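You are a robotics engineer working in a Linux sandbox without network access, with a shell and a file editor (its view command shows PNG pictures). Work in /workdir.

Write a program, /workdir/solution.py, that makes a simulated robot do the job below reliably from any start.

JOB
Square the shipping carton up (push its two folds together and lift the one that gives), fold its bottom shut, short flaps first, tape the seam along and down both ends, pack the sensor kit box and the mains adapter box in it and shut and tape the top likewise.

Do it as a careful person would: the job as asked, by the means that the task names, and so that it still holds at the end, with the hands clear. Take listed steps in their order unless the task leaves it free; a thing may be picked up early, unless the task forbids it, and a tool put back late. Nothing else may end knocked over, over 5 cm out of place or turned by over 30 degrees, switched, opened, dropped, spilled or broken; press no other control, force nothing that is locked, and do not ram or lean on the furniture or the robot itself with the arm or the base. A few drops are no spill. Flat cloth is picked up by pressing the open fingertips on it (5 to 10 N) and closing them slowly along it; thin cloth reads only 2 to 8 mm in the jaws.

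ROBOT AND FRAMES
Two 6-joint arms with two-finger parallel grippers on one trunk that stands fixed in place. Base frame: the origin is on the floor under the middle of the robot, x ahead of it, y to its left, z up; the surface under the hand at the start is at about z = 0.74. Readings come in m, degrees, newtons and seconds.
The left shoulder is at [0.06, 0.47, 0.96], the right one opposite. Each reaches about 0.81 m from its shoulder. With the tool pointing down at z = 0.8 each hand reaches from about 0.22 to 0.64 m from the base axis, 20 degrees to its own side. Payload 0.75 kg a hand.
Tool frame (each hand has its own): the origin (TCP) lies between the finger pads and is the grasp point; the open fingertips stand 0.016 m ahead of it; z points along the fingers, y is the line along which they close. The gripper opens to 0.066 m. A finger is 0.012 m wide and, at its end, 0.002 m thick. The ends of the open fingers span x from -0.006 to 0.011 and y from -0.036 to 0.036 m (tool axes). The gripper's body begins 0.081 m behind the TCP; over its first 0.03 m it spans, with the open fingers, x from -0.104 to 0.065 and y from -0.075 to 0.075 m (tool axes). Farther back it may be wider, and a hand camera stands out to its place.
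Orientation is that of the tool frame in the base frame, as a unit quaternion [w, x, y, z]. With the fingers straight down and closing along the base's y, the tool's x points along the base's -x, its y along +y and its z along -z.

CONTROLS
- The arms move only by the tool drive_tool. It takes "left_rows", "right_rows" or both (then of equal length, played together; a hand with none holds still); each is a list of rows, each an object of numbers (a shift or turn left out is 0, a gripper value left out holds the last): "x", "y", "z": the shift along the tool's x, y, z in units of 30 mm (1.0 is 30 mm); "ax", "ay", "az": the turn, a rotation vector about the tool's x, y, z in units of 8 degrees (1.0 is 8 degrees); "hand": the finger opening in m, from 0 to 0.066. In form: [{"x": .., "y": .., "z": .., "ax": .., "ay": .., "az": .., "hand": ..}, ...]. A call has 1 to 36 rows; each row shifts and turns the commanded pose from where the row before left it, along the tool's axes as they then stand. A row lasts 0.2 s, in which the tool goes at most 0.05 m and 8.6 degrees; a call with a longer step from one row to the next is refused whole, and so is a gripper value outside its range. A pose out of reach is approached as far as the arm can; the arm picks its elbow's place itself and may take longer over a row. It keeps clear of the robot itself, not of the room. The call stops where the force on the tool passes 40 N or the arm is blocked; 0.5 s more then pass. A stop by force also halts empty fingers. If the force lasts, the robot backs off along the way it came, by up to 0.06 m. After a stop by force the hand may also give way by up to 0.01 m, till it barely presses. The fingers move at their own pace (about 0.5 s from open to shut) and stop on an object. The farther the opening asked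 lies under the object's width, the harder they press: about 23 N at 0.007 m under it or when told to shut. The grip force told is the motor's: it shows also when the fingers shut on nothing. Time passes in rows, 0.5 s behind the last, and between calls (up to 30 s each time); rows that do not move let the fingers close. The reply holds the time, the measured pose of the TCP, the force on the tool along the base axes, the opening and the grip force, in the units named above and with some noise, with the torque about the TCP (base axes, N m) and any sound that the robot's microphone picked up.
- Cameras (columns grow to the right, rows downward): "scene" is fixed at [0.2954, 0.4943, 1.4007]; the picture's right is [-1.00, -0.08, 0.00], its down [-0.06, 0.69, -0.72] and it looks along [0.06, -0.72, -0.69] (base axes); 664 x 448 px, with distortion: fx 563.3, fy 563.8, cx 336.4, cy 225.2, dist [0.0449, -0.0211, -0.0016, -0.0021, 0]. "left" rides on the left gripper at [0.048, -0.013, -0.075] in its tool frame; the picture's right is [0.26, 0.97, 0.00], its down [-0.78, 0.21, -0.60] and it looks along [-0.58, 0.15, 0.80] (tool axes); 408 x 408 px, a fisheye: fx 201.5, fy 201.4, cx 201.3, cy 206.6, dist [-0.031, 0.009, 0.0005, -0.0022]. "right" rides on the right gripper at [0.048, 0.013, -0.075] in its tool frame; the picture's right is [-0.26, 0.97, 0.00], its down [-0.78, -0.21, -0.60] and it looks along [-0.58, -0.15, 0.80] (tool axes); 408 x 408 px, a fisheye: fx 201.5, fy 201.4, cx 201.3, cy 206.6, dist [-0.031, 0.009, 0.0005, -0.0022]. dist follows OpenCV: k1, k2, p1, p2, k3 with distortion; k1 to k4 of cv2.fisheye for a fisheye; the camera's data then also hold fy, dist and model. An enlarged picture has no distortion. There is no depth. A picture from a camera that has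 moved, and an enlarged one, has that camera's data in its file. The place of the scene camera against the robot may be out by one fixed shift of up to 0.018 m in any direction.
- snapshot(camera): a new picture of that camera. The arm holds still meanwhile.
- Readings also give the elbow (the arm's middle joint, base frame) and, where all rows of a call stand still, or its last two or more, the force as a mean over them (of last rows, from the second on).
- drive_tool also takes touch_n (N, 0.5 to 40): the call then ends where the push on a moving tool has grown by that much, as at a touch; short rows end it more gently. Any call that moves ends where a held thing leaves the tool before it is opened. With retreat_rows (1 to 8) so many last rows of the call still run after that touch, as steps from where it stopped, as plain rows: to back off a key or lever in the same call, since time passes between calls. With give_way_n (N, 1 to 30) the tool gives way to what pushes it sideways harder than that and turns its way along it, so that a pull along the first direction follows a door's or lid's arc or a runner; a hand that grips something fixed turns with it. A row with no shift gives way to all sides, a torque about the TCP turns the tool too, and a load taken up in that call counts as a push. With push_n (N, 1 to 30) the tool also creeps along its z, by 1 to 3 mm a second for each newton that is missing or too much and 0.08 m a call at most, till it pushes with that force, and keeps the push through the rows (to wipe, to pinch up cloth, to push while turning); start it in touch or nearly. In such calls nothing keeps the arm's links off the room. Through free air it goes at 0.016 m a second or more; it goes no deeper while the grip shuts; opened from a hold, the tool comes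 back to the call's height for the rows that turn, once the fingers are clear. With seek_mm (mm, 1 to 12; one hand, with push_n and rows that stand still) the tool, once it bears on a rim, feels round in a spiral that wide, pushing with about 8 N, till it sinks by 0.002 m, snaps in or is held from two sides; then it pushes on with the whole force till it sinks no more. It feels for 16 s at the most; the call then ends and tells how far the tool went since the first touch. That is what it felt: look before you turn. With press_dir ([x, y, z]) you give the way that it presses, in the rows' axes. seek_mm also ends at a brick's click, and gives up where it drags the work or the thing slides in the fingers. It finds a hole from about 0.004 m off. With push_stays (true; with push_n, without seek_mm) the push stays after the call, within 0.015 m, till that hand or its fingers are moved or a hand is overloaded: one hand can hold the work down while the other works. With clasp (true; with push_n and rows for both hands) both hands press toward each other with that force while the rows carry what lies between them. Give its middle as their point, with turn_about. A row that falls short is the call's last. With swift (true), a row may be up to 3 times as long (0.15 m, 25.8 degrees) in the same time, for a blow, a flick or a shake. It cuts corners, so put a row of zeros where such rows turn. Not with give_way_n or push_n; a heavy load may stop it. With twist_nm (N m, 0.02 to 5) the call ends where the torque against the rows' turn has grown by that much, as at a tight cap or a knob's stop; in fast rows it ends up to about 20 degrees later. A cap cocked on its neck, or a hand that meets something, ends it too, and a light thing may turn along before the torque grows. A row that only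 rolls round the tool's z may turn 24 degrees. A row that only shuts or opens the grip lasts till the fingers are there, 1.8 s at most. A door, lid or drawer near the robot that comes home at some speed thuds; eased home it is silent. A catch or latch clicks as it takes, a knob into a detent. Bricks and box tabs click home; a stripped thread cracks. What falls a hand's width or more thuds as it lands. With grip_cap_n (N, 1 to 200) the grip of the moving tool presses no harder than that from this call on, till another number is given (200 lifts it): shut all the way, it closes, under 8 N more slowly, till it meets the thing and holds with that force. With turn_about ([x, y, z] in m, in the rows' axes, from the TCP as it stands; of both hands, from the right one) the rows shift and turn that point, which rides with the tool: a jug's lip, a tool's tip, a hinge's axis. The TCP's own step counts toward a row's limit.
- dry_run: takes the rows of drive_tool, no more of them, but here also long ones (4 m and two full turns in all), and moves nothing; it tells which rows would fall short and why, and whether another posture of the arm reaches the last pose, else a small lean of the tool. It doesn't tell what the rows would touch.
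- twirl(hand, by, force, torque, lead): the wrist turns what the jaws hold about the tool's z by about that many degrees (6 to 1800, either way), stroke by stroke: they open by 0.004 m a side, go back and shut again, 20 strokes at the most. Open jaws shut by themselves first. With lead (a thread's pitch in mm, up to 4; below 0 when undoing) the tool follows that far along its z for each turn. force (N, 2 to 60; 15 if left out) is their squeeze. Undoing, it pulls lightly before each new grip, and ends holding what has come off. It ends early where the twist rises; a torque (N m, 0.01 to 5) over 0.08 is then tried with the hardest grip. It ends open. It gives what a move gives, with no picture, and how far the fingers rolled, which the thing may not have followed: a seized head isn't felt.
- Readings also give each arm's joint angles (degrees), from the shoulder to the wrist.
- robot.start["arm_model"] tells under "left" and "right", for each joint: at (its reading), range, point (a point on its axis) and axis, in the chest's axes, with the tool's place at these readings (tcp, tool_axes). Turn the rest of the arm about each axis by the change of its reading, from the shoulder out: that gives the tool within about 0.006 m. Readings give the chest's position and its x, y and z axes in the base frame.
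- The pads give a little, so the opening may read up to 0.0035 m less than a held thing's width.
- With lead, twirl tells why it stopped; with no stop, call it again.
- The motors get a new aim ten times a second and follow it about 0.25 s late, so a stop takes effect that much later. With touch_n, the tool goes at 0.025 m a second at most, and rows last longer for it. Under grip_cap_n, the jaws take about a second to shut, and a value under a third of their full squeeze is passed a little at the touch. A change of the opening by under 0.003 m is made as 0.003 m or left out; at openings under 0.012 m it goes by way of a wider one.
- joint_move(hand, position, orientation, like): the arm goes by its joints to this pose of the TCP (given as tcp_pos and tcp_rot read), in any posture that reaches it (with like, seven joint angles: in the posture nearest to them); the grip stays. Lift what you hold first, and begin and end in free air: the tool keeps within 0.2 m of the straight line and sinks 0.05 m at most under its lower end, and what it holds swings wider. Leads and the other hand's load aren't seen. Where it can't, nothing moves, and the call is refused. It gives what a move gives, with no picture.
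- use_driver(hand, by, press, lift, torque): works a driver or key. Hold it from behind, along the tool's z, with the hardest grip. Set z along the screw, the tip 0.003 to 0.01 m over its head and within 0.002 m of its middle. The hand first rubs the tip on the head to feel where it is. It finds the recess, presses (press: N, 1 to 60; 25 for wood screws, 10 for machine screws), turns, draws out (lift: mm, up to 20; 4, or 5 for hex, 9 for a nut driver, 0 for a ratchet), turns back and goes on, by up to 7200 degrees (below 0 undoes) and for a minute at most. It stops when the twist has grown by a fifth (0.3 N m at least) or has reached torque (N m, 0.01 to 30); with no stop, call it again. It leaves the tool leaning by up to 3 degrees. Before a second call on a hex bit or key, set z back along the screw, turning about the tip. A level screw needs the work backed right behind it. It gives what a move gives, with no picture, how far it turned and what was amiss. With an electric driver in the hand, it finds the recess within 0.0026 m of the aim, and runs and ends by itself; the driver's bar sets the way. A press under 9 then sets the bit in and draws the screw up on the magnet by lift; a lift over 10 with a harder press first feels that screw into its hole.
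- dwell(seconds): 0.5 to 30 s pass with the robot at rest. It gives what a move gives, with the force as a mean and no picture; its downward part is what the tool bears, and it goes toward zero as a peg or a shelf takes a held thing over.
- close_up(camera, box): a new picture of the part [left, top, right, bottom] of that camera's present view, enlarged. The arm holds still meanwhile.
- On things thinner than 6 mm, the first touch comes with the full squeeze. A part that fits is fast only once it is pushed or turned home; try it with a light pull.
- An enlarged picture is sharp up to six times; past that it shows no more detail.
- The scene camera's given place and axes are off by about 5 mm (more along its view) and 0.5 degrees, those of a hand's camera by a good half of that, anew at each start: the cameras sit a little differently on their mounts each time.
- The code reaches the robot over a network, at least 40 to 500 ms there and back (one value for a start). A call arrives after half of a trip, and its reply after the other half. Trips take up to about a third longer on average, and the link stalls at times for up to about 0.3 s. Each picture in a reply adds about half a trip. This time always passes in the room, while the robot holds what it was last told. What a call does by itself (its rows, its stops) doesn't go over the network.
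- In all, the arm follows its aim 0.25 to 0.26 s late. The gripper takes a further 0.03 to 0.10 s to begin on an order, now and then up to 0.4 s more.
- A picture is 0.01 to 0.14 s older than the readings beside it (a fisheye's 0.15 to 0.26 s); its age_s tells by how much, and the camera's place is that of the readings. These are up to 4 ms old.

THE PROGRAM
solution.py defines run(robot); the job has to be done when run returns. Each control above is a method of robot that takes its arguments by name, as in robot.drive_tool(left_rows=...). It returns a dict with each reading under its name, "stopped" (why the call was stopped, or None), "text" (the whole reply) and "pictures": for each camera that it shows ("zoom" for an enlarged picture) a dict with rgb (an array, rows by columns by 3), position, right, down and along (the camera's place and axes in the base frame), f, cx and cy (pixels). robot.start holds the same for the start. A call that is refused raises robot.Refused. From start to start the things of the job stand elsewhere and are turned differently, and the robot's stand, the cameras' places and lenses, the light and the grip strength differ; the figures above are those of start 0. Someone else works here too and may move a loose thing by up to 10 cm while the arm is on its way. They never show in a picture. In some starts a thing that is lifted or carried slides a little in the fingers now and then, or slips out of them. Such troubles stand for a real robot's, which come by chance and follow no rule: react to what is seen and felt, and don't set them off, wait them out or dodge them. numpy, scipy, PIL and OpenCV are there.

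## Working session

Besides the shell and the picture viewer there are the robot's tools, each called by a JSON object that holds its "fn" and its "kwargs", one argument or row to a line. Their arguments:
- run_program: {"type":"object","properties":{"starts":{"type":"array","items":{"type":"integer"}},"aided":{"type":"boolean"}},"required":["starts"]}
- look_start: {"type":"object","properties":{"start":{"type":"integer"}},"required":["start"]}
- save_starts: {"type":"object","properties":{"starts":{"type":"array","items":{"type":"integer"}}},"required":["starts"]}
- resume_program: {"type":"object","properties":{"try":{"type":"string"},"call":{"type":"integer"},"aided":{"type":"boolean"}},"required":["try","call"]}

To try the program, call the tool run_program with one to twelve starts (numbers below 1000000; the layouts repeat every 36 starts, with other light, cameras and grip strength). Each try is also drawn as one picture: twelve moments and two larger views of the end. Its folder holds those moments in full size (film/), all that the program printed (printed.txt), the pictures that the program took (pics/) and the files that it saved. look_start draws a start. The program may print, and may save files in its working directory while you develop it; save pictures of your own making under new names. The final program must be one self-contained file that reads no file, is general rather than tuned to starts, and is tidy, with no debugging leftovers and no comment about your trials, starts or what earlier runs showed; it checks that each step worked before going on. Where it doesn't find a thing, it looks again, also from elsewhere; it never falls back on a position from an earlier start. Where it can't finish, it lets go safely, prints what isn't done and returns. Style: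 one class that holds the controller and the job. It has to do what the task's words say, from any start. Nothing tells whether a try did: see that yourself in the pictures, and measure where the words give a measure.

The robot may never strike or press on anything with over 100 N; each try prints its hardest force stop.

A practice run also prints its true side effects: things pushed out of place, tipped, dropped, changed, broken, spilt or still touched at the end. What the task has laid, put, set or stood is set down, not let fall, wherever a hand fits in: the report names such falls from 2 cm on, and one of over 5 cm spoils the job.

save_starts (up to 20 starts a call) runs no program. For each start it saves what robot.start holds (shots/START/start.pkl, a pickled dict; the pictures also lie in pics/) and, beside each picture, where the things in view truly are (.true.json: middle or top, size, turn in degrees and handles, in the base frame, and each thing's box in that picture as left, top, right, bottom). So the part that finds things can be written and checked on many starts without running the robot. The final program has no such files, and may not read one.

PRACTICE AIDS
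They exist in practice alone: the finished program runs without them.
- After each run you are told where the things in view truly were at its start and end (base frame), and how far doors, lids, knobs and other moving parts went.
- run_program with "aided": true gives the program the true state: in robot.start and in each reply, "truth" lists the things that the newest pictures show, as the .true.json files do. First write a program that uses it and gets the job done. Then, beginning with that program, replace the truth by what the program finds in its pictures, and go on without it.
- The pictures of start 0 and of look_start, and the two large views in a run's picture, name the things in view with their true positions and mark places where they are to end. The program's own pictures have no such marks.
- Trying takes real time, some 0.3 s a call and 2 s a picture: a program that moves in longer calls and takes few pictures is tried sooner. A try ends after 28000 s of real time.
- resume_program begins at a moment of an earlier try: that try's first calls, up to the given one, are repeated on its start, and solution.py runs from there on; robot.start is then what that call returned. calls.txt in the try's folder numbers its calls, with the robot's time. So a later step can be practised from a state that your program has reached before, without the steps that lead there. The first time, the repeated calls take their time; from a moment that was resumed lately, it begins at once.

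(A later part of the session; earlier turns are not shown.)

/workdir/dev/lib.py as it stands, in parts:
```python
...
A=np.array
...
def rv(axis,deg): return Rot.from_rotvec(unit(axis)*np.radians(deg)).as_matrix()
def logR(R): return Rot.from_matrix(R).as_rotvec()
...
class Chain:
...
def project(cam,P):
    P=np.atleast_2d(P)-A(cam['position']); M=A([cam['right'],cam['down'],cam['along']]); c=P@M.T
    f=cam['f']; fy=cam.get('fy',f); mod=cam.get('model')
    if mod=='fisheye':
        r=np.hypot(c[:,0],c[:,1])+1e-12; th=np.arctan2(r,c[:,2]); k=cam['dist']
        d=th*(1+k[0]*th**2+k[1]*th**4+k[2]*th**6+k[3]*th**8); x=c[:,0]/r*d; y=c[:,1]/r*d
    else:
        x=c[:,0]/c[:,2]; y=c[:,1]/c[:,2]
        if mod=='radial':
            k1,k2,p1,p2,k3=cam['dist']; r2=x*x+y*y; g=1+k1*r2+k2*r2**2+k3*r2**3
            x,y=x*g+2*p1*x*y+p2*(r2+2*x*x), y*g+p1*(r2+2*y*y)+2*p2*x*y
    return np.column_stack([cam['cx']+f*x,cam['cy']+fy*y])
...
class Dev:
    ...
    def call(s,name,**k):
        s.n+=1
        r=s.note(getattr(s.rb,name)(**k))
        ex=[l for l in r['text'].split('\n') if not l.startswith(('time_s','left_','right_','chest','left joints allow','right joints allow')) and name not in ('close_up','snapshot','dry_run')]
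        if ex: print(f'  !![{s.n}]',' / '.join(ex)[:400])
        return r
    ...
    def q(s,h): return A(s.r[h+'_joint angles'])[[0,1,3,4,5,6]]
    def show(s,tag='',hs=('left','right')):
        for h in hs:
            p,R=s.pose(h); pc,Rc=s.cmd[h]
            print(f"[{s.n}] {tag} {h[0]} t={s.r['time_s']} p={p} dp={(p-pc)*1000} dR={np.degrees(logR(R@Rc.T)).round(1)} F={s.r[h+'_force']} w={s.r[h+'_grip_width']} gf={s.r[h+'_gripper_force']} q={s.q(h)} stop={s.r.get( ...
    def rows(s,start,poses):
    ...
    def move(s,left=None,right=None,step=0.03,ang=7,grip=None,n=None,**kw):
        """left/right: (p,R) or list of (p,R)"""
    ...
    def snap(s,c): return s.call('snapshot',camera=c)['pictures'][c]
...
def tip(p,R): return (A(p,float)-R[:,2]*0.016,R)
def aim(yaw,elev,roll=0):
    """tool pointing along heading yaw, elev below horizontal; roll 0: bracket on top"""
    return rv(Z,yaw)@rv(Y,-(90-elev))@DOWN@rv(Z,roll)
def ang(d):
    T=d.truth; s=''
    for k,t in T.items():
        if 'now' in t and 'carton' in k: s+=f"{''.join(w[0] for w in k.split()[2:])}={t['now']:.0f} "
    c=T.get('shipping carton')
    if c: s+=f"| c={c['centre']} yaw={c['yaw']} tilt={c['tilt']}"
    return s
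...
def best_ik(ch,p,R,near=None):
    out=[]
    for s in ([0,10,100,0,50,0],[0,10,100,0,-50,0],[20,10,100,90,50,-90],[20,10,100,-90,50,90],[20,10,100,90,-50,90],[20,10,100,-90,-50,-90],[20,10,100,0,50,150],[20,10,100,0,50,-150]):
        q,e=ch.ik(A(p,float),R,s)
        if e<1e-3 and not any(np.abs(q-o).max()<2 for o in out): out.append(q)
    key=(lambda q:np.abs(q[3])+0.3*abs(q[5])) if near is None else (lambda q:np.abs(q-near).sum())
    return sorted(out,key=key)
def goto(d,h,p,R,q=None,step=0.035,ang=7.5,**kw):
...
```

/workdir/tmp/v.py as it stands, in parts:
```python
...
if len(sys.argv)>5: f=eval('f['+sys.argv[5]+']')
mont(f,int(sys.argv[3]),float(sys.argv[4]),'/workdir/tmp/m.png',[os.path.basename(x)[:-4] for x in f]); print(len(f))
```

View /workdir/runs/018_start9/film.png

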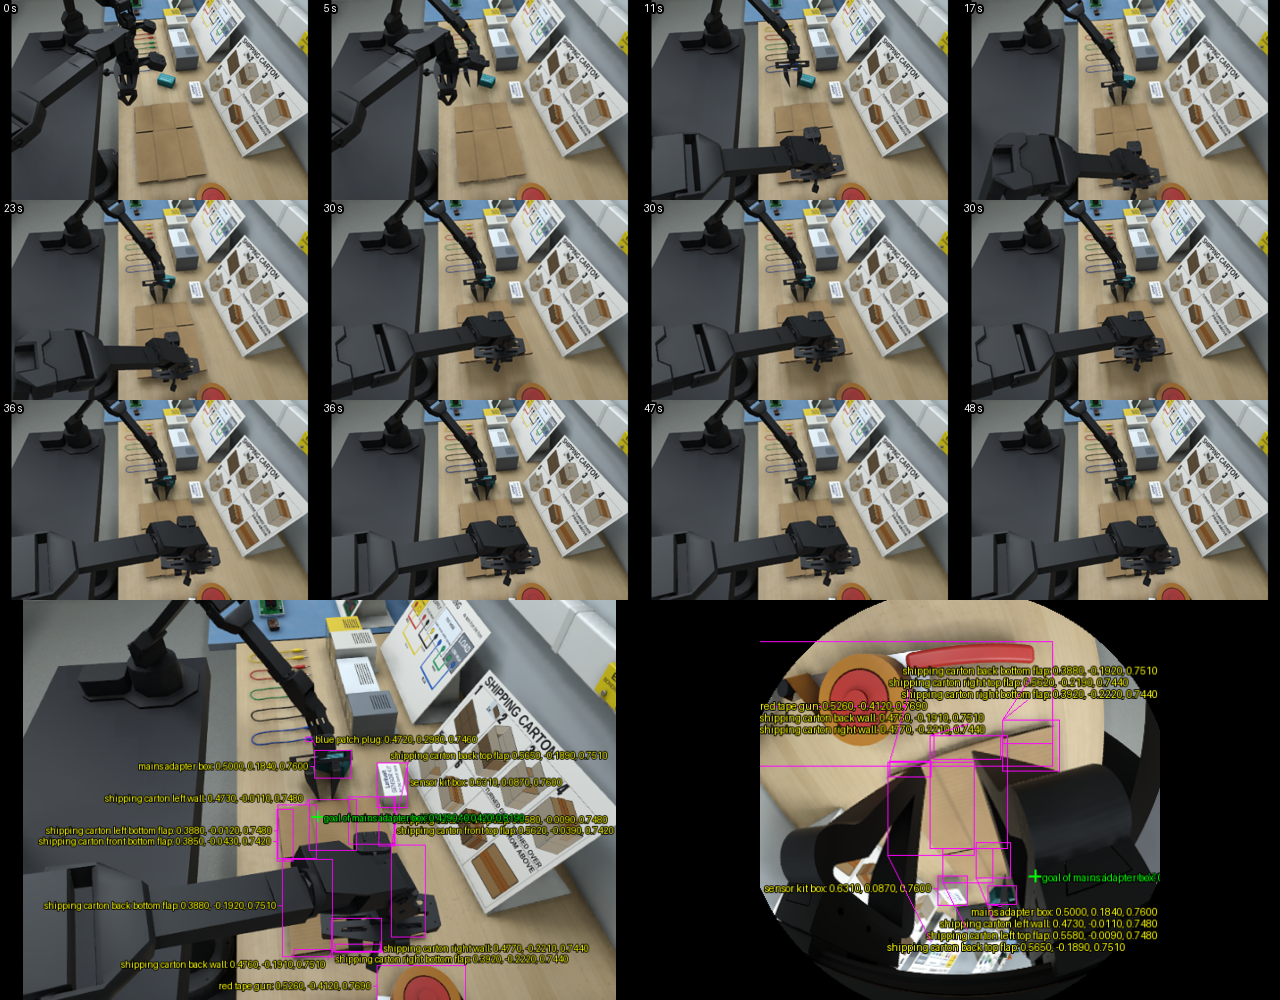

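```bash
cd /workdir; python3 - <<'E'
s=open('dev/lib.py').read()
s=s.replace("'right joints allow'))","'right joints allow','stops so far'))")
s=s.replace('''print(f"[{s.n}] {tag} {h[0]} t={s.r['time_s']} p={p} dp={(p-pc)*1000} dR={np.degrees(logR(R@Rc.T)).round(1)} F={s.r[h+'_force']} w={s.r[h+'_grip_width']} gf={s.r[h+'_gripper_force']} q={s.q(h)} stop={s.r.get('stopped')}")''',
'''print(f"[{s.n}] {tag} {h[0]} tip={(p+R[:,2]*0.016).round(4)} dp={((p-pc)*1000).round()} dR={np.degrees(logR(R@Rc.T)).round()} F={np.round(s.r[h+'_force'])} w={s.r[h+'_grip_width']} q={s.q(h).round()}")''')
open('dev/lib.py','w').write(s)
E
cat > solution.py <<'E'
import sys; sys.path.insert(0,'/workdir/dev')
from lib import *
def run(robot):
    d=Dev(robot)
    x=0.445; yl=-0.058+0.105; yh=-0.058-0.105
    RL=aim(-90,52,90)
    print(best_ik(d.ch['left'],*tip([x,yl,0.75],RL)))
    def arc(th,r=0.15,el=None,dz=-0.003):
        t=np.radians(th); el=el or np.interp(th,[0,60,110],[80,80,90])
        return tip([x,yh-r*np.cos(t),0.745+r*np.sin(t)+dz],aim(90,el))
    goto(d,'left',*tip([x-0.02,yl+0.015,0.83],RL),grip={'left':0.0})
    goto(d,'right',*tip([x,yh-0.175,0.83],aim(90,80)),grip={'right':0.03})
    d.snap('scene')
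    d.move(left=tip([x-0.02,yl+0.015,0.76],RL),right=tip([x,yh-0.175,0.76],aim(90,80)))
    d.move(left=tip([x-0.02,yl+0.015,0.735],RL),right=tip([x,yh-0.175,0.735],aim(90,80)),step=0.005); d.show('down')
    d.move(right=tip([x,yh-0.175,0.75],aim(90,80)),step=0.005); d.show('up',['right'])
    d.move(right=tip([x,yh-0.14,0.747],aim(90,80)),step=0.005); d.show('touch')
    d.move(left=tip([x-0.02,yl-0.01,0.735],RL),right=arc(0,0.125,dz=0.002),step=0.005); d.show('push'); print(ang(d))
    d.snap('left')
    for th,r in ((8,0.125),(15,0.125),(22,0.125),(30,0.13),(45,0.14),(60,0.14)):
        d.move(right=[arc(th,r)],step=0.006); cur=th; d.show(f'th{th}'); print(ang(d))
    d.snap('scene'); d.snap('right')
    p,R=d.cmd['right']
    d.move(right=(p+[0,-0.10,0.02],R),step=0.01); d.show('off'); d.snap('scene'); print(ang(d))
    d.call('dwell',seconds=10); print(ang(d))
E
```

```text
(no output)
```

{"fn": "run_program", "kwargs": {
  "starts": [9],
  "aided": true
}}

```text
start 9: the program ran to its end; ended at 50 s after 20 calls; force stops 0; side effects: pk carton is still touched; picture: runs/019_start9/film.png
truly, at the start (base frame, m): sensor kit box middle [0.631, 0.087, 0.76], turned 86.0 degrees; shipping carton inside top [0.406, -0.058, 0.818], turned -90.0 degrees; mains adapter box middle [0.5, 0.184, 0.76], turned 149.0 degrees; shipping carton back bottom flap middle [0.36, -0.208, 0.751], turned to 0.0 degrees (shut 90.0, open 0.0); shipping carton left bottom flap middle [0.366, -0.028, 0.748], turned to 0.0 degrees (shut 90.0, open 0.0); shipping carton front bottom flap middle [0.361, -0.058, 0.742], turned to 0.0 degrees (shut 90.0, open 0.0); blue patch lead middle [0.363, 0.322, 0.743]; shipping carton right bottom flap middle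 [0.364, -0.238, 0.744], turned to -0.0 degrees (shut 90.0, open 0.0); shipping carton back wall middle [0.449, -0.209, 0.751], turned to 178.0 degrees (shut 90.0, open 0.0); shipping carton left wall middle [0.45, -0.029, 0.748], turned to 2.0 degrees (shut 90.0, open 0.0); blue patch plug middle [0.472, 0.298, 0.746], turned -90.0 degrees; shipping carton right wall middle [0.449, -0.239, 0.744], turned to 2.0 degrees (shut 90.0, open 0.0); blue patch plug middle [0.472, 0.346, 0.746], turned -90.0 degrees; shipping carton left top flap middle [0.535, -0.029, 0.748], turned to 0.0 degrees (shut 90.0, open 0.0); shipping carton back top flap middle [0.538, -0.209, 0.751], turned to 0.0 degrees (shut 90.0, open 0.0); shipping carton front top flap middle [0.539, -0.059, 0.742], turned to 0.0 degrees (shut 90.0, open 0.0)
truly, at the end (base frame, m): shipping carton middle [0.462, -0.059, 0.742], turned -92.0 degrees; sensor kit box middle [0.631, 0.087, 0.76], turned 86.0 degrees; shipping carton inside top [0.418, -0.058, 0.818], turned -92.0 degrees; mains adapter box middle [0.502, 0.185, 0.76], turned 149.0 degrees; shipping carton left wall middle [0.463, -0.026, 0.765], turned to 15.4 degrees (shut 90.0, open 0.0); shipping carton left bottom flap middle [0.378, -0.024, 0.765], turned to 0.0 degrees (shut 90.0, open 0.0); shipping carton left top flap middle [0.548, -0.029, 0.765], turned to 0.0 degrees (shut 90.0, open 0.0); shipping carton front bottom flap middle [0.374, -0.057, 0.742], turned to 0.3 degrees (shut 90.0, open 0.0); shipping carton front top flap middle [0.551, -0.062, 0.742], turned to 0.1 degrees (shut 90.0, open 0.0); shipping carton right wall middle [0.457, -0.237, 0.762], turned to 15.4 degrees (shut 90.0, open 0.0); shipping carton back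 wall middle [0.458, -0.204, 0.785], turned to 164.6 degrees (shut 90.0, open 0.0); shipping carton right bottom flap middle [0.372, -0.235, 0.762], turned to -0.0 degrees (shut 90.0, open 0.0); red tape gun middle [0.526, -0.412, 0.769], turned -12.0 degrees; shipping carton back bottom flap middle [0.369, -0.201, 0.785], turned to 0.0 degrees (shut 90.0, open 0.0); shipping carton right top flap middle [0.542, -0.24, 0.762], turned to -0.1 degrees (shut 90.0, open 0.0); shipping carton back top flap middle [0.547, -0.207, 0.785], turned to 0.0 degrees (shut 90.0, open 0.0)
truly, parts that move: shipping carton back bottom flap turns from 90 (shut) to 0 (open) degrees: 0 at the start, 0 to 0 on the way, 0 at the end; shipping carton left bottom flap turns from 90 (shut) to 0 (open) degrees: 0 at the start, 0 to 0 on the way, 0 at the end; shipping carton front bottom flap turns from 90 (shut) to 0 (open) degrees: 0 at the start, 0 to 0.3 on the way, 0.3 at the end; shipping carton right bottom flap turns from 90 (shut) to 0 (open) degrees: -0 at the start, -0 to -0 on the way, -0 at the end; shipping carton back wall turns from 90 (shut) to 0 (open) degrees: 178 at the start, 127.4 to 178 on the way, 164.6 at the end; shipping carton left wall turns from 90 (shut) to 0 (open) degrees: 2 at the start, 2 to 52.6 on the way, 15.4 at the end; shipping carton right wall turns from 90 (shut) to 0 (open) degrees: 2 at the start, 2 to 52.6 on the way, 15.4 at the end; shipping carton left top flap turns from 90 (shut) to 0 (open) degrees: 0 at the start, 0 to 0 on the way, 0 at the end
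f=-0 bw=178 lw=2 rw=2 ltf=0 btf=0 ftf=0 rtf=-0 | c=[0.462, -0.053, 0.742] yaw=-92.0 tilt=0
[11] th15 l tip=[0.4416 0.0524 0.7404] dp=[16. 15.  5.] dR=[-0. -0.  2.] F=[-6. 15. 12.] w=0.0 q=[  37.   47.   88. -120.  -34.   -9.]
[11] th15 r tip=[ 0.4462 -0.3089  0.7635] dp=[  2. -25. -11.] dR=[-1.  2. -2.] F=[ -0. -10.  -3.] w=0.03 q=[ 18.  30. 106.  14.  44. -80.]
bbf=0 lbf=0 fbf=0 rbf=-0 bw=178 lw=2 rw=2 ltf=0 btf=0 ftf=0 rtf=-0 | c=[0.462, -0.053, 0.746] yaw=-92.0 tilt=2
[12] th22 l tip=[0.4418 0.0523 0.7403] dp=[16. 15.  5.] dR=[-0. -0.  2.] F=[-7. 16. 12.] w=0.0 q=[  37.   47.   88. -120.  -34.   -9.]
[12] th22 r tip=[ 0.4476 -0.3078  0.777 ] dp=[  3. -29. -12.] dR=[-1.  2. -2.] F=[  0. -12.  -3.] w=0.03 q=[ 18.  28. 105.  13.  46. -78.]
bbf=0 lbf=0 fbf=0 rbf=-0 bw=178 lw=2 rw=2 ltf=0 btf=0 ftf=0 rtf=-0 | c=[0.463, -0.052, 0.75] yaw=-91.0 tilt=5
[13] th30 l tip=[0.4419 0.0523 0.7403] dp=[17. 15.  5.] dR=[-0. -0.  2.] F=[-6. 15. 11.] w=0.0 q=[  37.   47.   88. -120.  -34.   -9.]
[13] th30 r tip=[ 0.4485 -0.3055  0.7959] dp=[  4. -30. -11.] dR=[-1.  2. -2.] F=[ -0. -13.  -2.] w=0.03 q=[ 18.  26. 104.  12.  48. -77.]
bbf=0 lbf=0 fbf=0 rbf=-0 bw=178 lw=2 rw=2 ltf=0 btf=0 ftf=0 rtf=-0 | c=[0.463, -0.052, 0.756] yaw=-91.0 tilt=8
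[14] th45 l tip=[0.442  0.0521 0.7403] dp=[17. 15.  5.] dR=[-0. -0.  2.] F=[-5. 13. 10.] w=0.0 q=[  37.   47.   88. -120.  -34.   -9.]
[14] th45 r tip=[ 0.4483 -0.2803  0.8326] dp=[  4. -18.  -8.] dR=[-1.  1. -2.] F=[ 0. -8.  0.] w=0.03 q=[ 22.  23. 101.  11.  54. -73.]
bbf=0 lbf=0 fbf=0 rbf=-0 bw=143 lw=37 rw=2 ltf=0 btf=0 ftf=0 rtf=-0 | c=[0.464, -0.053, 0.742] yaw=-91.0 tilt=0
[15] th60 l tip=[0.4421 0.052  0.7402] dp=[17. 15.  5.] dR=[-0. -0.  2.] F=[-5. 13. 10.] w=0.0 q=[  37.   47.   88. -120.  -34.   -9.]
[15] th60 r tip=[ 0.453  -0.2532  0.86  ] dp=[  8. -20.  -3.] dR=[-0.  0. -2.] F=[-1. -8.  3.] w=0.03 q=[ 25.  22.  96.  10.  58. -69.]
bbf=0 lbf=0 fbf=0 rbf=-0 bw=128 lw=52 rw=2 ltf=0 btf=0 ftf=0 rtf=-0 | c=[0.465, -0.053, 0.742] yaw=-91.0 tilt=0
[18] off l tip=[0.4419 0.0496 0.7403] dp=[16. 13.  5.] dR=[-0. -1.  2.] F=[-3. 10.  7.] w=0.0 q=[  37.   47.   88. -120.  -33.   -9.]
[18] off r tip=[ 0.4444 -0.3289  0.8792] dp=[-0.  4. -4.] dR=[0. 1. 0.] F=[ 6.  2. -1.] w=0.03 q=[ 15.  15. 103.  12.  60. -81.]
bbf=0 lbf=0 fbf=0 rbf=-0 bw=165 lw=15 rw=15 ltf=0 btf=0 ftf=0 rtf=-0 | c=[0.463, -0.057, 0.742] yaw=-92.0 tilt=0
bbf=0 lbf=0 fbf=0 rbf=-0 bw=165 lw=15 rw=15 ltf=0 btf=0 ftf=0 rtf=-0 | c=[0.462, -0.059, 0.742] yaw=-92.0 tilt=0
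```

```bash
cd /workdir; cut -c1-200 runs/019*/printed.txt | head -22
```

```text
[array([ 36.9952,  46.9096,  85.254 ,  55.721 ,  36.4823, 173.972 ]), array([  37.0052,   46.9051,   85.2696, -124.2734,  -36.464 ,   -6.0302])]
[5] down l tip=[0.4229 0.0605 0.7408] dp=[-2. -1.  6.] dR=[-0.  0. -0.] F=[-8.  7.  8.] w=0.0 q=[  37.   45.   93. -117.  -34.  -14.]
[5] down r tip=[ 0.4469 -0.333   0.742 ] dp=[2. 5. 7.] dR=[ 1. -0.  0.] F=[-3. -2.  9.] w=0.0296 q=[ 14.  31. 109.  17.  38. -90.]
[6] up r tip=[ 0.4433 -0.3337  0.7455] dp=[-2.  4. -5.] dR=[1. 1. 0.] F=[ 4.  1. -3.] w=0.03 q=[ 14.  31. 109.  17.  39. -89.]
[7] touch l tip=[0.4232 0.0601 0.741 ] dp=[-2. -2.  6.] dR=[-0.  0. -0.] F=[-6.  6.  7.] w=0.0 q=[  37.   45.   93. -117.  -34.  -14.]
[7] touch r tip=[ 0.4426 -0.3028  0.7488] dp=[-2. -0.  2.] dR=[1. 0. 0.] F=[-4. -4.  1.] w=0.03 q=[ 18.  31. 108.  16.  39. -84.]
[8] push l tip=[0.4405 0.0534 0.7403] dp=[15. 16.  5.] dR=[-0. -0.  2.] F=[-10.  19.  13.] w=0.0 q=[  37.   47.   88. -120.  -34.   -9.]
[8] push r tip=[ 0.4498 -0.3089  0.7477] dp=[  5. -21.   1.] dR=[-0.  0. -2.] F=[ -5. -14.   4.] w=0.03 q=[ 18.  32. 106.  15.  40. -82.]
bbf=0 lbf=0 fbf=0 rbf=-0 bw=178 lw=2 rw=2 ltf=0 btf=0 ftf=0 rtf=-0 
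[10] th8 l tip=[0.4415 0.0526 0.7404] dp=[16. 16.  5.] dR=[-0. -0.  2.] F=[-6. 15. 11.] w=0.0 q=[  37.   47.   88. -120.  -34.   -9.]
[10] th8 r tip=[ 0.4455 -0.3097  0.7483] dp=[  1. -23. -11.] dR=[-1.  2. -2.] F=[-0. -9. -4.] w=0.03 q=[ 18.  32. 106.  14.  41. -81.]
bbf=0 lbf=0 fbf=0 rbf=-0 bw=178 lw=2 rw=2 ltf=0 btf=0 ftf=0 rtf=-0 | c=[0.462, -0.053, 0.742] yaw=-92.0 tilt=0
[11] th15 l tip=[0.4416 0.0524 0.7404] dp=[16. 15.  5.] dR=[-0. -0.  2.] F=[-6. 15. 12.] w=0.0 q=[  37.   47.   88. -120.  -34.   -9.]
[11] th15 r tip=[ 0.4462 -0.3089  0.7635] dp=[  2. -25. -11.] dR=[-1.  2. -2.] F=[ -0. -10.  -3.] w=0.03 q=[ 18.  30. 106.  14.  44. -80.]
bbf=0 lbf=0 fbf=0 rbf=-0 bw=178 lw=2 rw=2 ltf=0 btf=0 ftf=0 rtf=-0 | c=[0.462, -0.053, 0.746] yaw=-92.0 tilt=2
[12] th22 l tip=[0.4418 0.0523 0.7403] dp=[16. 15.  5.] dR=[-0. -0.  2.] F=[-7. 16. 12.] w=0.0 q=[  37.   47.   88. -120.  -34.   -9.]
[12] th22 r tip=[ 0.4476 -0.3078  0.777 ] dp=[  3. -29. -12.] dR=[-1.  2. -2.] F=[  0. -12.  -3.] w=0.03 q=[ 18.  28. 105.  13.  46. -78.]
bbf=0 lbf=0 fbf=0 rbf=-0 bw=178 lw=2 rw=2 ltf=0 btf=0 ftf=0 rtf=-0 | c=[0.463, -0.052, 0.75] yaw=-91.0 tilt=5
[13] th30 l tip=[0.4419 0.0523 0.7403] dp=[17. 15.  5.] dR=[-0. -0.  2.] F=[-6. 15. 11.] w=0.0 q=[  37.   47.   88. -120.  -34.   -9.]
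[13] th30 r tip=[ 0.4485 -0.3055  0.7959] dp=[  4. -30. -11.] dR=[-1.  2. -2.] F=[ -0. -13.  -2.] w=0.03 q=[ 18.  26. 104.  12.  48. -77.]
bbf=0 lbf=0 fbf=0 rbf=-0 bw=178 lw=2 rw=2 ltf=0 btf=0 ftf=0 rtf=-0 | c=[0.463, -0.052, 0.756] yaw=-91.0 tilt=8
[14] th45 l tip=[0.442  0.0521 0.7403] dp=[17. 15.  5.] dR=[-0. -0.  2.] F=[-5. 13. 10.] w=0.0 q=[  37.   47.   88. -120.  -34.   -9.]
```

```bash
cd /workdir; cat > solution.py <<'E'
import sys; sys.path.insert(0,'/workdir/dev')
from lib import *
def run(robot):
    d=Dev(robot)
    x=0.455; yl=-0.058+0.105; yh=-0.053-0.105
    RL=aim(-90,52,90)
    d.cmd['left']=tip([0.425,yl-0.01,0.735],RL)
    def arc(th,r=0.15,el=None,dz=-0.003):
        t=np.radians(th); el=el or np.interp(th,[0,60,110],[80,80,90])
        return tip([x,yh-r*np.cos(t),0.745+r*np.sin(t)+dz],aim(90,el))
    d.snap('scene')
    cur=52
    for th in (80,100,115):
        d.move(right=[arc(a,0.135) for a in np.linspace(cur,th,6)[1:]],step=0.01); d.show(f'th{th}'); print(ang(d))
        d.snap('scene')
        d.move(right=[arc(a,0.16) for a in np.linspace(th,th-60,6)[1:]],step=0.01); d.show(f'back',['right']); print(ang(d))
        cur=th-60
        d.call('dwell',seconds=3); print(ang(d))
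E
```

```text
(no output)
```

{"fn": "resume_program", "kwargs": {
  "try": "019_start9",
  "call": 17,
  "aided": true
}}

```text
start 9: the program ran to its end; ended at 79 s after 13 calls; force stops 0; side effects: pk carton back is still touched; picture: runs/020_start9/film.png
truly, at the start (base frame, m): sensor kit box middle [0.631, 0.087, 0.76], turned 86.0 degrees; shipping carton inside top [0.406, -0.058, 0.818], turned -90.0 degrees; mains adapter box middle [0.5, 0.184, 0.76], turned 149.0 degrees; shipping carton back bottom flap middle [0.36, -0.208, 0.751], turned to 0.0 degrees (shut 90.0, open 0.0); shipping carton left bottom flap middle [0.366, -0.028, 0.748], turned to 0.0 degrees (shut 90.0, open 0.0); shipping carton front bottom flap middle [0.361, -0.058, 0.742], turned to 0.0 degrees (shut 90.0, open 0.0); blue patch lead middle [0.363, 0.322, 0.743]; shipping carton right bottom flap middle [0.364, -0.238, 0.744], turned to -0.0 degrees (shut 90.0, open 0.0); shipping carton back wall middle [0.449, -0.209, 0.751], turned to 178.0 degrees (shut 90.0, open 0.0); shipping carton left wall middle [0.45, -0.029, 0.748], turned to 2.0 degrees (shut 90.0, open 0.0); blue patch plug middle [0.472, 0.298, 0.746], turned -90.0 degrees; shipping carton right wall middle [0.449, -0.239, 0.744], turned to 2.0 degrees (shut 90.0, open 0.0); blue patch plug middle [0.472, 0.346, 0.746], turned -90.0 degrees; shipping carton left top flap middle [0.535, -0.029, 0.748], turned to 0.0 degrees (shut 90.0, open 0.0); shipping carton back top flap middle [0.538, -0.209, 0.751], turned to 0.0 degrees (shut 90.0, open 0.0); shipping carton front top flap middle [0.539, -0.059, 0.742], turned to 0.0 degrees (shut 90.0, open 0.0)
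truly, at the end (base frame, m): shipping carton middle [0.462, -0.064, 0.742], turned -95.0 degrees; sensor kit box middle [0.631, 0.087, 0.76], turned 86.0 degrees; shipping carton inside top [0.418, -0.06, 0.818], turned -95.0 degrees; mains adapter box middle [0.502, 0.185, 0.76], turned 149.0 degrees; shipping carton left wall middle [0.468, 0.008, 0.811], turned to 61.9 degrees (shut 90.0, open 0.0); shipping carton right wall middle [0.451, -0.205, 0.809], turned to 61.9 degrees (shut 90.0, open 0.0); shipping carton back wall middle [0.457, -0.134, 0.878], turned to 118.1 degrees (shut 90.0, open 0.0); shipping carton left bottom flap middle [0.383, 0.014, 0.811], turned to 0.0 degrees (shut 90.0, open 0.0); shipping carton right top flap middle [0.535, -0.212, 0.809], turned to -0.0 degrees (shut 90.0, open 0.0); shipping carton right bottom flap middle [0.366, -0.198, 0.809], turned to -0.0 degrees (shut 90.0, open 0.0); shipping carton left top flap middle [0.553, 0.001, 0.811], turned to 0.0 degrees (shut 90.0, open 0.0); shipping carton back top flap middle [0.545, -0.141, 0.878], turned to 0.0 degrees (shut 90.0, open 0.0); shipping carton back bottom flap middle [0.368, -0.127, 0.878], turned to 0.0 degrees (shut 90.0, open 0.0); shipping carton front bottom flap middle [0.374, -0.056, 0.742], turned to 0.9 degrees (shut 90.0, open 0.0); shipping carton front top flap middle [0.551, -0.071, 0.742], turned to 1.0 degrees (shut 90.0, open 0.0); blue patch plug middle [0.472, 0.298, 0.746], turned -90.0 degrees
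truly, parts that move: shipping carton back bottom flap turns from 90 (shut) to 0 (open) degrees: 0 at the start, 0 to 0 on the way, 0 at the end; shipping carton left bottom flap turns from 90 (shut) to 0 (open) degrees: 0 at the start, 0 to 0 on the way, 0 at the end; shipping carton front bottom flap turns from 90 (shut) to 0 (open) degrees: 0 at the start, 0 to 1.3 on the way, 0.9 at the end; shipping carton right bottom flap turns from 90 (shut) to 0 (open) degrees: -0 at the start, -0 to -0 on the way, -0 at the end; shipping carton back wall turns from 90 (shut) to 0 (open) degrees: 178 at the start, 45 to 178 on the way, 118.1 at the end; shipping carton left wall turns from 90 (shut) to 0 (open) degrees: 2 at the start, 2 to 135 on the way, 61.9 at the end; shipping carton right wall turns from 90 (shut) to 0 (open) degrees: 2 at the start, 2 to 135 on the way, 61.9 at the end; shipping carton left top flap turns from 90 (shut) to 0 (open) degrees: 0 at the start, 0 to 0 on the way, 0 at the end
[2] th80 l tip=[0.4423 0.052  0.7403] dp=[17. 15.  5.] dR=[-0. -0.  2.] F=[-5. 15. 12.] w=0.0 q=[  37.   47.   88. -120.  -34.   -9.]
[2] th80 r tip=[ 0.4599 -0.1736  0.8928] dp=[ 4.  7. 18.] dR=[ 2. -2. -1.] F=[ 0. -5. 11.] w=0.0295 q=[ 34.  27.  81.   6.  66. -58.]
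lw=86 rw=86 lbf=0 bw=94 rbf=-0 ltf=0 rtf=-0 bbf=0 fbf=1 btf=0 ftf=0 
[4] back r tip=[ 0.4564 -0.2988  0.8044] dp=[1. 9. 8.] dR=[ 0. -1.  0.] F=[ 1. -6.  5.] w=0.0298 q=[ 19.  25. 104.  13.  48. -80.]
lw=25 rw=25 lbf=0 bw=155 rbf=-0 ltf=0 rtf=-0 bbf=0 fbf=1 btf=0 ftf=0 
lw=24 rw=24 lbf=0 bw=156 rbf=-0 ltf=0 rtf=-0 bbf=0 fbf=1 btf=0 ftf=0 
[6] th100 l tip=[0.4431 0.0513 0.7404] dp=[18. 14.  5.] dR=[-1. -0.  2.] F=[-5. 13. 12.] w=0.0 q=[  37.   47.   88. -120.  -34.   -9.]
[6] th100 r tip=[ 0.4758 -0.1573  0.8896] dp=[ 20. -22.  15.] dR=[-1. -2. -2.] F=[ -1. -14.   8.] w=0.0296 q=[ 37.  35.  68.  -0.  75. -51.]
lw=106 rw=106 lbf=0 bw=74 rbf=-0 ltf=0 rtf=-0 bbf=0 fbf=1 btf=0 ftf=0 
[8] back r tip=[ 0.4525 -0.2638  0.8545] dp=[-3. 17. 10.] dR=[ 1. -1.  1.] F=[-1. -3.  7.] w=0.0296 q=[ 23.  21.  99.  12.  56. -74.]
lw=49 rw=49 lbf=0 bw=131 rbf=-0 ltf=0 rtf=-0 bbf=0 fbf=1 btf=0 ftf=1 
lw=48 rw=48 lbf=0 bw=132 rbf=-0 ltf=0 rtf=-0 bbf=0 fbf=1 btf=0 ftf=1 
[10] th115 l tip=[0.4434 0.0504 0.7403] dp=[18. 14.  5.] dR=[-1.  0.  3.] F=[-3. 13.  5.] w=0.0 q=[  37.   47.   88. -120.  -34.   -8.]
[10] th115 r tip=[ 0.4743 -0.1305  0.869 ] dp=[ 19. -29.   5.] dR=[-3. -0. -2.] F=[-10. -26.   6.] w=0.0306 q=[ 40.  43.  58.  -2.  81. -47.]
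lw=135 rw=135 lbf=0 bw=45 rbf=-0 ltf=0 rtf=-0 bbf=0 fbf=1 btf=0 ftf=1 
[12] back r tip=[ 0.4491 -0.228   0.8817] dp=[-6. 22.  9.] dR=[ 1. -1.  1.] F=[ 1. -1.  5.] w=0.03 q=[ 28.  21.  94.  11.  60. -69.]
lw=63 rw=63 lbf=0 bw=117 rbf=-0 ltf=0 rtf=-0 bbf=0 fbf=1 btf=0 ftf=1 | c=[0.462, -0.064, 0.742] yaw=-95.0 tilt=0
lw=62 rw=62 lbf=0 bw=118 rbf=-0 ltf=0 rtf=-0 bbf=0 fbf=1 btf=0 ftf=1 | c=[0.462, -0.064, 0.742] yaw=-95.0 tilt=0
```

```bash
cd /workdir; cat > dev/layouts.py <<'E'
import json,glob,numpy as np,cv2,sys
sys.path.insert(0,'/workdir/dev')
def things(s):
    T={}
    for f in sorted(glob.glob(f'/workdir/shots/{s}/pics/*.true.json')):
        d=json.load(open(f)); d=d if isinstance(d,list) else d.get('things',d)
        for t in d: T.setdefault(t['name'],t)
    return T
if __name__=='__main__':
    names={}
    for s in range(36):
        T=things(s)
        for k in T: names.setdefault(k,[]).append(s)
    for k,v in names.items():
        if 'carton' in k and 'leaflet' not in k: continue
        t=things(v[0])[k]; print(k,len(v),{a:b for a,b in t.items() if a in('centre','size','yaw','foot_top_z','top_z','tilt')})
E
python3 dev/layouts.py
```

```text
sensor kit box 36 {'centre': [0.477, 0.026, 0.76], 'size': [0.11, 0.054, 0.04], 'yaw': 50.0, 'tilt': 0, 'foot_top_z': [0.74, 0.78]}
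mains adapter box 36 {'centre': [0.329, 0.071, 0.76], 'size': [0.082, 0.05, 0.04], 'yaw': -134.0, 'tilt': 0, 'foot_top_z': [0.74, 0.78]}
red tape gun 8 {'centre': [0.502, -0.491, 0.769], 'size': [0.307, 0.125, 0.058], 'yaw': 17.0, 'tilt': 0, 'foot_top_z': [0.74, 0.798]}
blue patch lead 30 {'centre': [0.313, 0.172, 0.743], 'top_z': 0.746}
blue patch plug 30 {'centre': [0.422, 0.148, 0.746], 'size': [0.012, 0.012, 0.046], 'yaw': -90.0, 'tilt': 90, 'foot_top_z': [0.74, 0.752]}
burnt power module 5 {'centre': [0.34, 0.84, 0.749], 'size': [0.058, 0.037, 0.019], 'yaw': -84.0, 'tilt': 0, 'foot_top_z': [0.74, 0.759]}
long thumb nut 5 {'centre': [0.34, 0.956, 0.797], 'size': [0.025, 0.025, 0.034], 'yaw': -90.0, 'tilt': 0, 'foot_top_z': [0.78, 0.814]}
green patch plug 5 {'centre': [0.422, 0.454, 0.746], 'size': [0.012, 0.012, 0.046], 'yaw': -90.0, 'tilt': 90, 'foot_top_z': [0.74, 0.752]}
green patch lead 3 {'centre': [0.313, 0.43, 0.743], 'top_z': 0.746}
black patch plug 17 {'centre': [0.422, 0.352, 0.746], 'size': [0.012, 0.012, 0.046], 'yaw': -90.0, 'tilt': 90, 'foot_top_z': [0.74, 0.752]}
black patch lead 11 {'centre': [0.313, 0.376, 0.743], 'top_z': 0.746}
module cooler 1 {'centre': [0.341, 0.95, 0.788], 'size': [0.112, 0.044, 0.028], 'yaw': -90.0, 'tilt': 0, 'foot_top_z': [0.774, 0.802]}
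```

```bash
cd /workdir; cat > tmp/lay.py <<'E'
import sys; sys.path.insert(0,'/workdir/dev')
from layouts import *
from lib import *
import pickle
W=np.full((4*290,9*190,3),255,np.uint8)
for s in range(36):
    T=things(s)
    lead=T.get('blue patch lead')
    off=A(lead['centre'][:2])-[0.313,0.172] if lead else None
    w=T.get('shipping carton back wall'); ins=T.get('shipping carton inside')
    l=T.get('shipping carton left wall'); 
    g=T.get('red tape gun'); k=T['sensor kit box']; a=T['mains adapter box']
    yaw=ins['yaw'] if ins else None
    u=A([np.cos(np.radians(yaw)),np.sin(np.radians(yaw))]); 
    c=A(w['centre'][:2])-u*0.075 if w else A(l['centre'][:2])+u*0.105
    cam=json.load(open(f'/workdir/shots/{s}/pics/000_scene.json'))
    print(s,'off',None if off is None else off.round(2),'pack',c.round(2),yaw,'kit',A(k['centre'][:2]).round(2),k['yaw'],'ad',A(a['centre'][:2]).round(2),a['yaw'],'gun',g and (A(g['centre'][:2]).round(2),g['yaw']),'cam',A(cam['position']).round(1))
    ox,oy=(s%9)*190,(s//9)*290
    def px(p): return (int(ox+10+(p[0]-0.1)*250),int(oy+130-p[1]*250))
    def rect(c,yaw,L,Wd,col):
        R=rv(Z,yaw)[:2,:2]; P=[px(A(c[:2])+R@A([i*L/2,j*Wd/2])) for i,j in((1,1),(1,-1),(-1,-1),(-1,1))]
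        cv2.polylines(W,[A(P)],True,col,2)
    rect(c,yaw,0.36,0.25,(40,90,160)); rect(k['centre'],k['yaw'],0.11,0.054,(90,90,90)); rect(a['centre'],a['yaw'],0.082,0.05,(160,160,0))
    if g: rect(g['centre'],g['yaw'],0.307,0.125,(0,0,255))
    if off is not None:
        cv2.line(W,px([0.2+off[0],0.45]),px([0.2+off[0],-0.6]),(0,0,0),1); cv2.line(W,px([0.65+off[0],0.45]),px([0.65+off[0],-0.6]),(0,0,0),1)
        rect(A([0.35,0.145+0.1])+off,0,0.2,0.2,(255,0,0)); rect(A([0.575,0.14+0.1])+off,0,0.15,0.2,(0,160,0))
    cv2.circle(W,px([0.1,0]),3,(0,0,0),-1); cv2.putText(W,str(s),(ox+5,oy+20),0,0.6,(0,0,0),2)
cv2.imwrite('/workdir/tmp/m.png',W)
E
python3 tmp/lay.py
```

```text
0 off [0. 0.] pack [ 0.33 -0.21] -80.0 kit [0.48 0.03] 50.0 ad [0.33 0.07] -134.0 gun (array([ 0.5 , -0.49]), 17.0) cam [0.3 0.5 1.4]
1 off None pack [ 0.37 -0.2 ] -115.0 kit [0.58 0.06] 149.0 ad [0.33 0.05] 2.0 gun (array([ 0.47, -0.44]), 22.0) cam [-0.7  1.   2. ]
2 off [0.  0.1] pack [ 0.43 -0.14] -93.0 kit [0.6  0.17] -23.0 ad [0.41 0.12] -165.0 gun None cam [0.2 0.1 1.7]
3 off [0.  0.1] pack [ 0.35 -0.13] -62.0 kit [0.42 0.16] -7.0 ad [0.57 0.13] -2.0 gun None cam [-0.1 -0.3  2. ]
4 off [0.05 0.05] pack [ 0.47 -0.17] -53.0 kit [0.37 0.15] 2.0 ad [0.32 0.08] 9.0 gun None cam [0.  0.3 1.6]
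5 off [0.05 0.1 ] pack [ 0.51 -0.16] -76.0 kit [0.6  0.16] 5.0 ad [0.33 0.16] 144.0 gun None cam [ 0.2 -0.5  1.6]
6 off [0.  0.1] pack [ 0.38 -0.14] -90.0 kit [0.6  0.08] 90.0 ad [0.33 0.13] 146.0 gun None cam [-0.   0.4  1.4]
7 off [0.05 0.05] pack [ 0.43 -0.19] -101.0 kit [0.59 0.1 ] -71.0 ad [ 0.63 -0.13] -15.0 gun None cam [ 0.3 -0.7  1.4]
8 off [0.  0.1] pack [ 0.3  -0.14] -86.0 kit [0.56 0.03] 124.0 ad [0.35 0.14] 126.0 gun None cam [ 0.2 -1.   1.6]
9 off [0.05 0.15] pack [ 0.45 -0.13] -90.0 kit [0.63 0.09] 86.0 ad [0.5  0.18] 149.0 gun None cam [ 0.4 -0.6  1.5]
10 off None pack [ 0.47 -0.11] -83.0 kit [0.62 0.17] 36.0 ad [0.45 0.15] 169.0 gun None cam [0.  0.7 1.7]
11 off [0.  0.1] pack [ 0.43 -0.19] -67.0 kit [0.57 0.02] 119.0 ad [0.35 0.15] -57.0 gun None cam [ 0.2 -0.8  1.4]
12 off [0.  0.1] pack [ 0.39 -0.17] -76.0 kit [0.67 0.11] 12.0 ad [0.45 0.1 ] 166.0 gun None cam [ 0.1 -0.7  1.4]
13 off [0.  0.1] pack [ 0.31 -0.05] -82.0 kit [0.65 0.1 ] 167.0 ad [0.45 0.11] 88.0 gun None cam [0.1 0.5 1.5]
14 off [0.05 0.05] pack [ 0.42 -0.21] -82.0 kit [0.56 0.09] -118.0 ad [0.36 0.05] -177.0 gun None cam [ 0.2 -0.8  1.8]
15 off None pack [ 0.48 -0.17] -56.0 kit [0.39 0.09] 147.0 ad [0.59 0.08] 89.0 gun (array([ 0.44, -0.48]), 16.0) cam [-0.1  0.9  1.9]
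16 off [-0.05  0.1 ] pack [ 0.34 -0.12] -108.0 kit [0.53 0.07] 166.0 ad [0.56 0.17] -99.0 gun None cam [-0.1  0.4  1.5]
17 off None pack [ 0.44 -0.28] -80.0 kit [0.57 0.  ] -118.0 ad [0.32 0.05] 147.0 gun None cam [ 0.1 -0.8  1.4]
18 off [0. 0.] pack [ 0.38 -0.24] -90.0 kit [ 0.59 -0.05] 163.0 ad [0.48 0.07] 139.0 gun None cam [ 0.1 -0.8  1.4]
19 off [0.05 0.2 ] pack [ 0.43 -0.04] -90.0 kit [0.46 0.22] -77.0 ad [0.36 0.24] -67.0 gun None cam [ 0.2 -0.8  1.7]
20 off None pack [ 0.44 -0.21] -93.0 kit [0.53 0.04] -173.0 ad [0.36 0.08] -167.0 gun (array([ 0.46, -0.51]), -7.0) cam [0.  0.8 1.6]
21 off [-0.05  0.  ] pack [ 0.29 -0.23] -106.0 kit [0.47 0.  ] 163.0 ad [0.31 0.02] 133.0 gun (array([ 0.41, -0.49]), 13.0) cam [0.1 0.3 1.5]
22 off None pack [ 0.38 -0.14] -90.0 kit [0.61 0.09] 70.0 ad [0.49 0.12] 139.0 gun None cam [-0.1  1.3  1.6]
23 off [-0.05  0.05] pack [ 0.3 -0.2] -82.0 kit [0.36 0.08] -57.0 ad [0.5 0. ] 88.0 gun None cam [ 0.2 -0.6  1.6]
24 off [0.  0.1] pack [ 0.46 -0.08] 10.0 kit [0.56 0.18] -6.0 ad [0.34 0.11] -163.0 gun (array([ 0.44, -0.33]), 15.0) cam [ 0.3 -0.6  1.5]
25 off [0.  0.1] pack [ 0.38 -0.14] -90.0 kit [0.57 0.  ] 139.0 ad [0.34 0.17] -34.0 gun None cam [0.1 0.2 1.7]
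26 off [-0.05  0.05] pack [ 0.31 -0.19] -62.0 kit [0.45 0.07] -55.0 ad [0.32 0.07] 156.0 gun None cam [-0.2  0.6  2.2]
27 off [0.1  0.15] pack [ 0.46 -0.03] -93.0 kit [0.6 0.2] 45.0 ad [0.47 0.22] -69.0 gun None cam [ 0.2 -0.9  1.6]
28 off [0.05 0.2 ] pack [ 0.42 -0.04] -90.0 kit [0.58 0.25] 30.0 ad [0.41 0.24] -161.0 gun None cam [0.1 0.4 1.5]
29 off [0.05 0.1 ] pack [ 0.43 -0.13] -113.0 kit [0.56 0.12] -165.0 ad [0.41 0.14] 48.0 gun None cam [ 0.3 -0.6  1.5]
30 off [0.  0.1] pack [ 0.46 -0.15] -114.0 kit [0.49 0.17] -52.0 ad [0.31 0.12] 68.0 gun None cam [ 0.  -0.9  1.6]
31 off [-0.05  0.1 ] pack [ 0.4  -0.17] -93.0 kit [0.5  0.14] -59.0 ad [0.26 0.1 ] -3.0 gun None cam [ 0.2 -0.7  1.5]
32 off [-0.05  0.1 ] pack [ 0.32 -0.17] -125.0 kit [0.51 0.11] 128.0 ad [0.38 0.1 ] -18.0 gun (array([ 0.45, -0.44]), -1.0) cam [-0.3  0.6  2.1]
33 off [0.  0.1] pack [ 0.37 -0.18] -58.0 kit [0.55 0.12] 80.0 ad [0.33 0.07] -152.0 gun None cam [0.2 0.6 1.3]
34 off [-0.05  0.05] pack [ 0.33 -0.24] -102.0 kit [0.46 0.05] 166.0 ad [0.32 0.09] 148.0 gun (array([ 0.41, -0.51]), -2.0) cam [0.2 0.5 1.3]
35 off [0.  0.1] pack [ 0.42 -0.16] -90.0 kit [0.4  0.14] 50.0 ad [0.3  0.15] -92.0 gun None cam [ 0.1 -0.7  1.4]
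```

View /workdir/tmp/m.png

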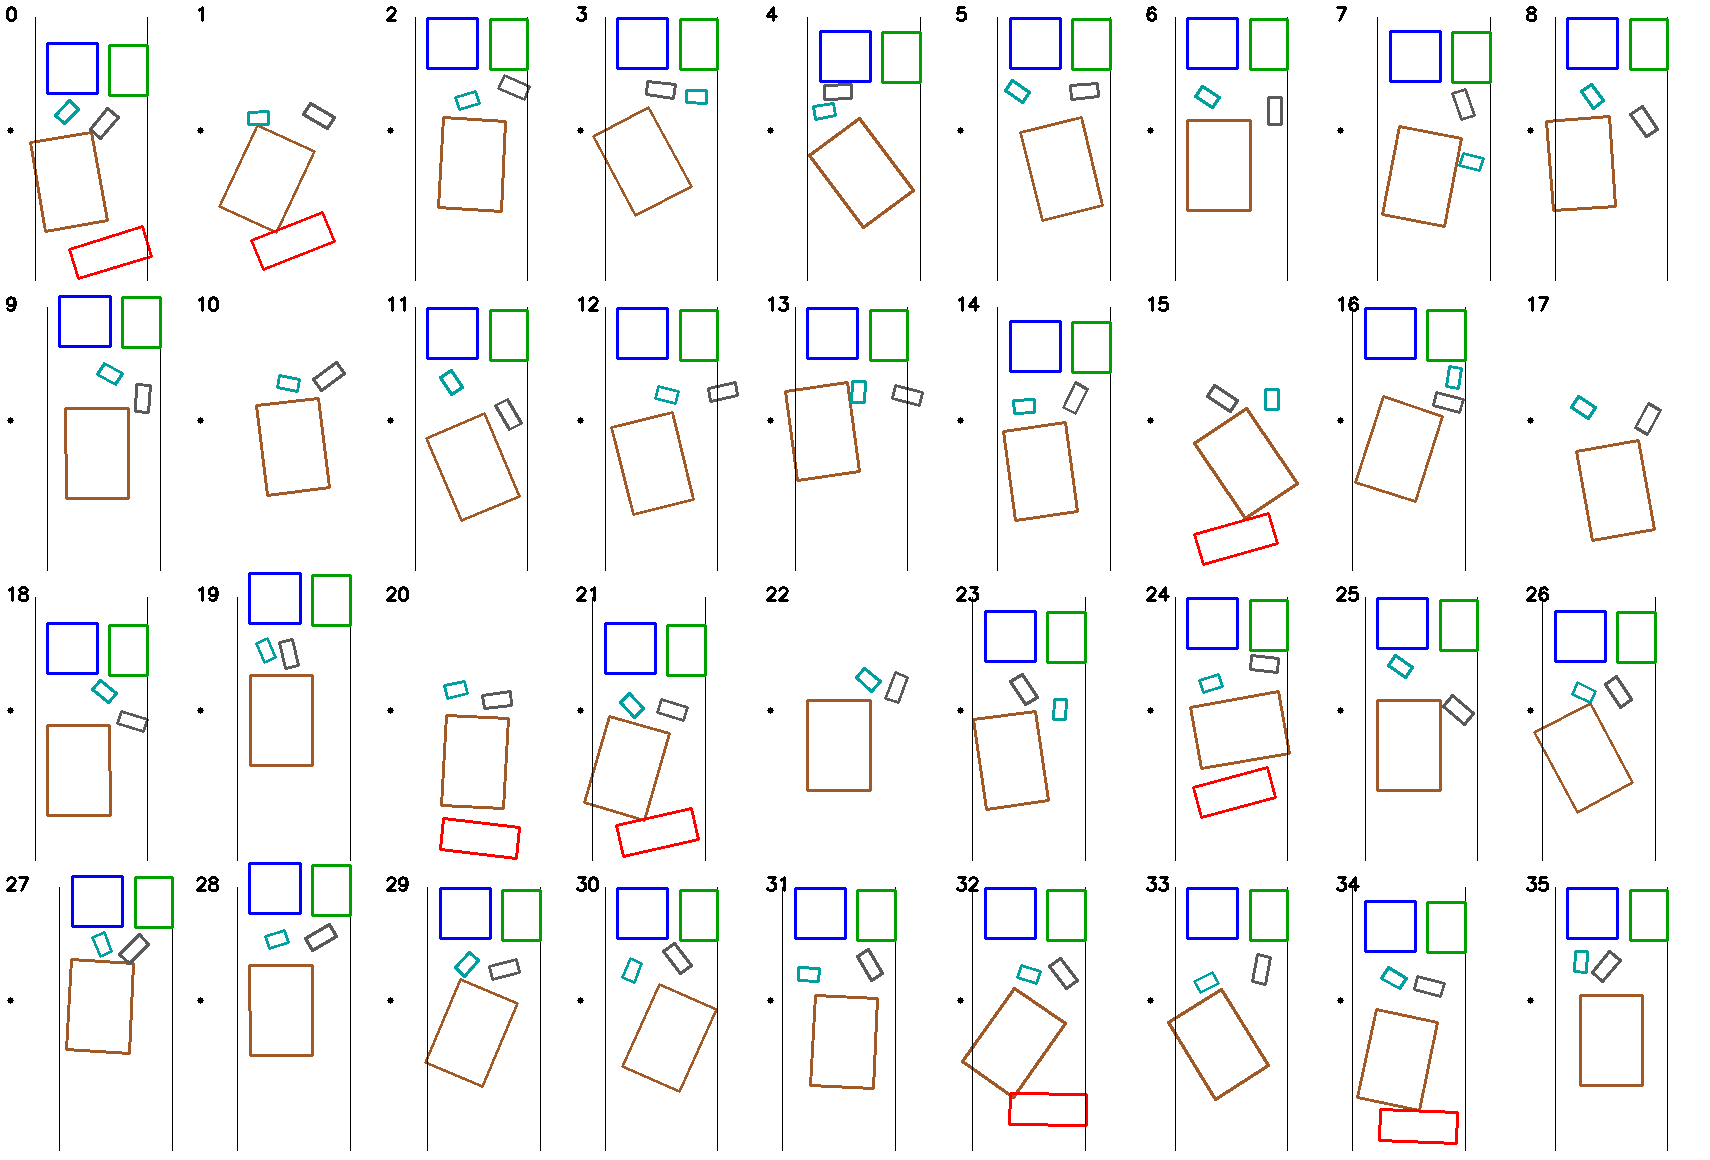

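```bash
cd /workdir; cat > tmp/k.py <<'E'
import sys; sys.path.insert(0,'/workdir/dev')
from lib import *
m=pickle.load(open('/workdir/shots/0/start.pkl','rb'))['arm_model']; ch={h:Chain(m[h]) for h in m}
for h,s in (('left',1),('right',-1)):
    for roll in (-180,-90,0,90):
        print(h,roll,[q.round() for q in best_ik(ch[h],*tip([0.42,-0.05+s*0.105,0.86],aim(-90*s,0,roll)))])
E
python3 tmp/k.py
```

```text
left -180 [array([  29.,   47.,  103.,  -64.,  -76., -153.]), array([ 29.,  47., 103., 116.,  76.,  27.])]
left -90 [array([ 29.,  47., 103., -64., -76., 117.]), array([ 29.,  47., 103., 116.,  76., -63.])]
left 0 [array([ 29.,  47., 103., -64., -76.,  27.]), array([  29.,   47.,  103.,  116.,   76., -153.])]
left 90 [array([ 29.,  47., 103., -64., -76., -63.]), array([ 29.,  47., 103., 116.,  76., 117.])]
right -180 [array([ 15.,  44., 112., 104.,  84.,  23.]), array([  15.,   44.,  112.,  -76.,  -84., -157.])]
right -90 [array([ 15.,  44., 112., -76., -84., -67.]), array([ 15.,  44., 112., 104.,  84., 113.])]
right 0 [array([ 15.,  44., 112., -76., -84.,  23.]), array([  15.,   44.,  112.,  104.,   84., -157.])]
right 90 [array([ 15.,  44., 112., -76., -84., 113.]), array([ 15.,  44., 112., 104.,  84., -67.])]
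```

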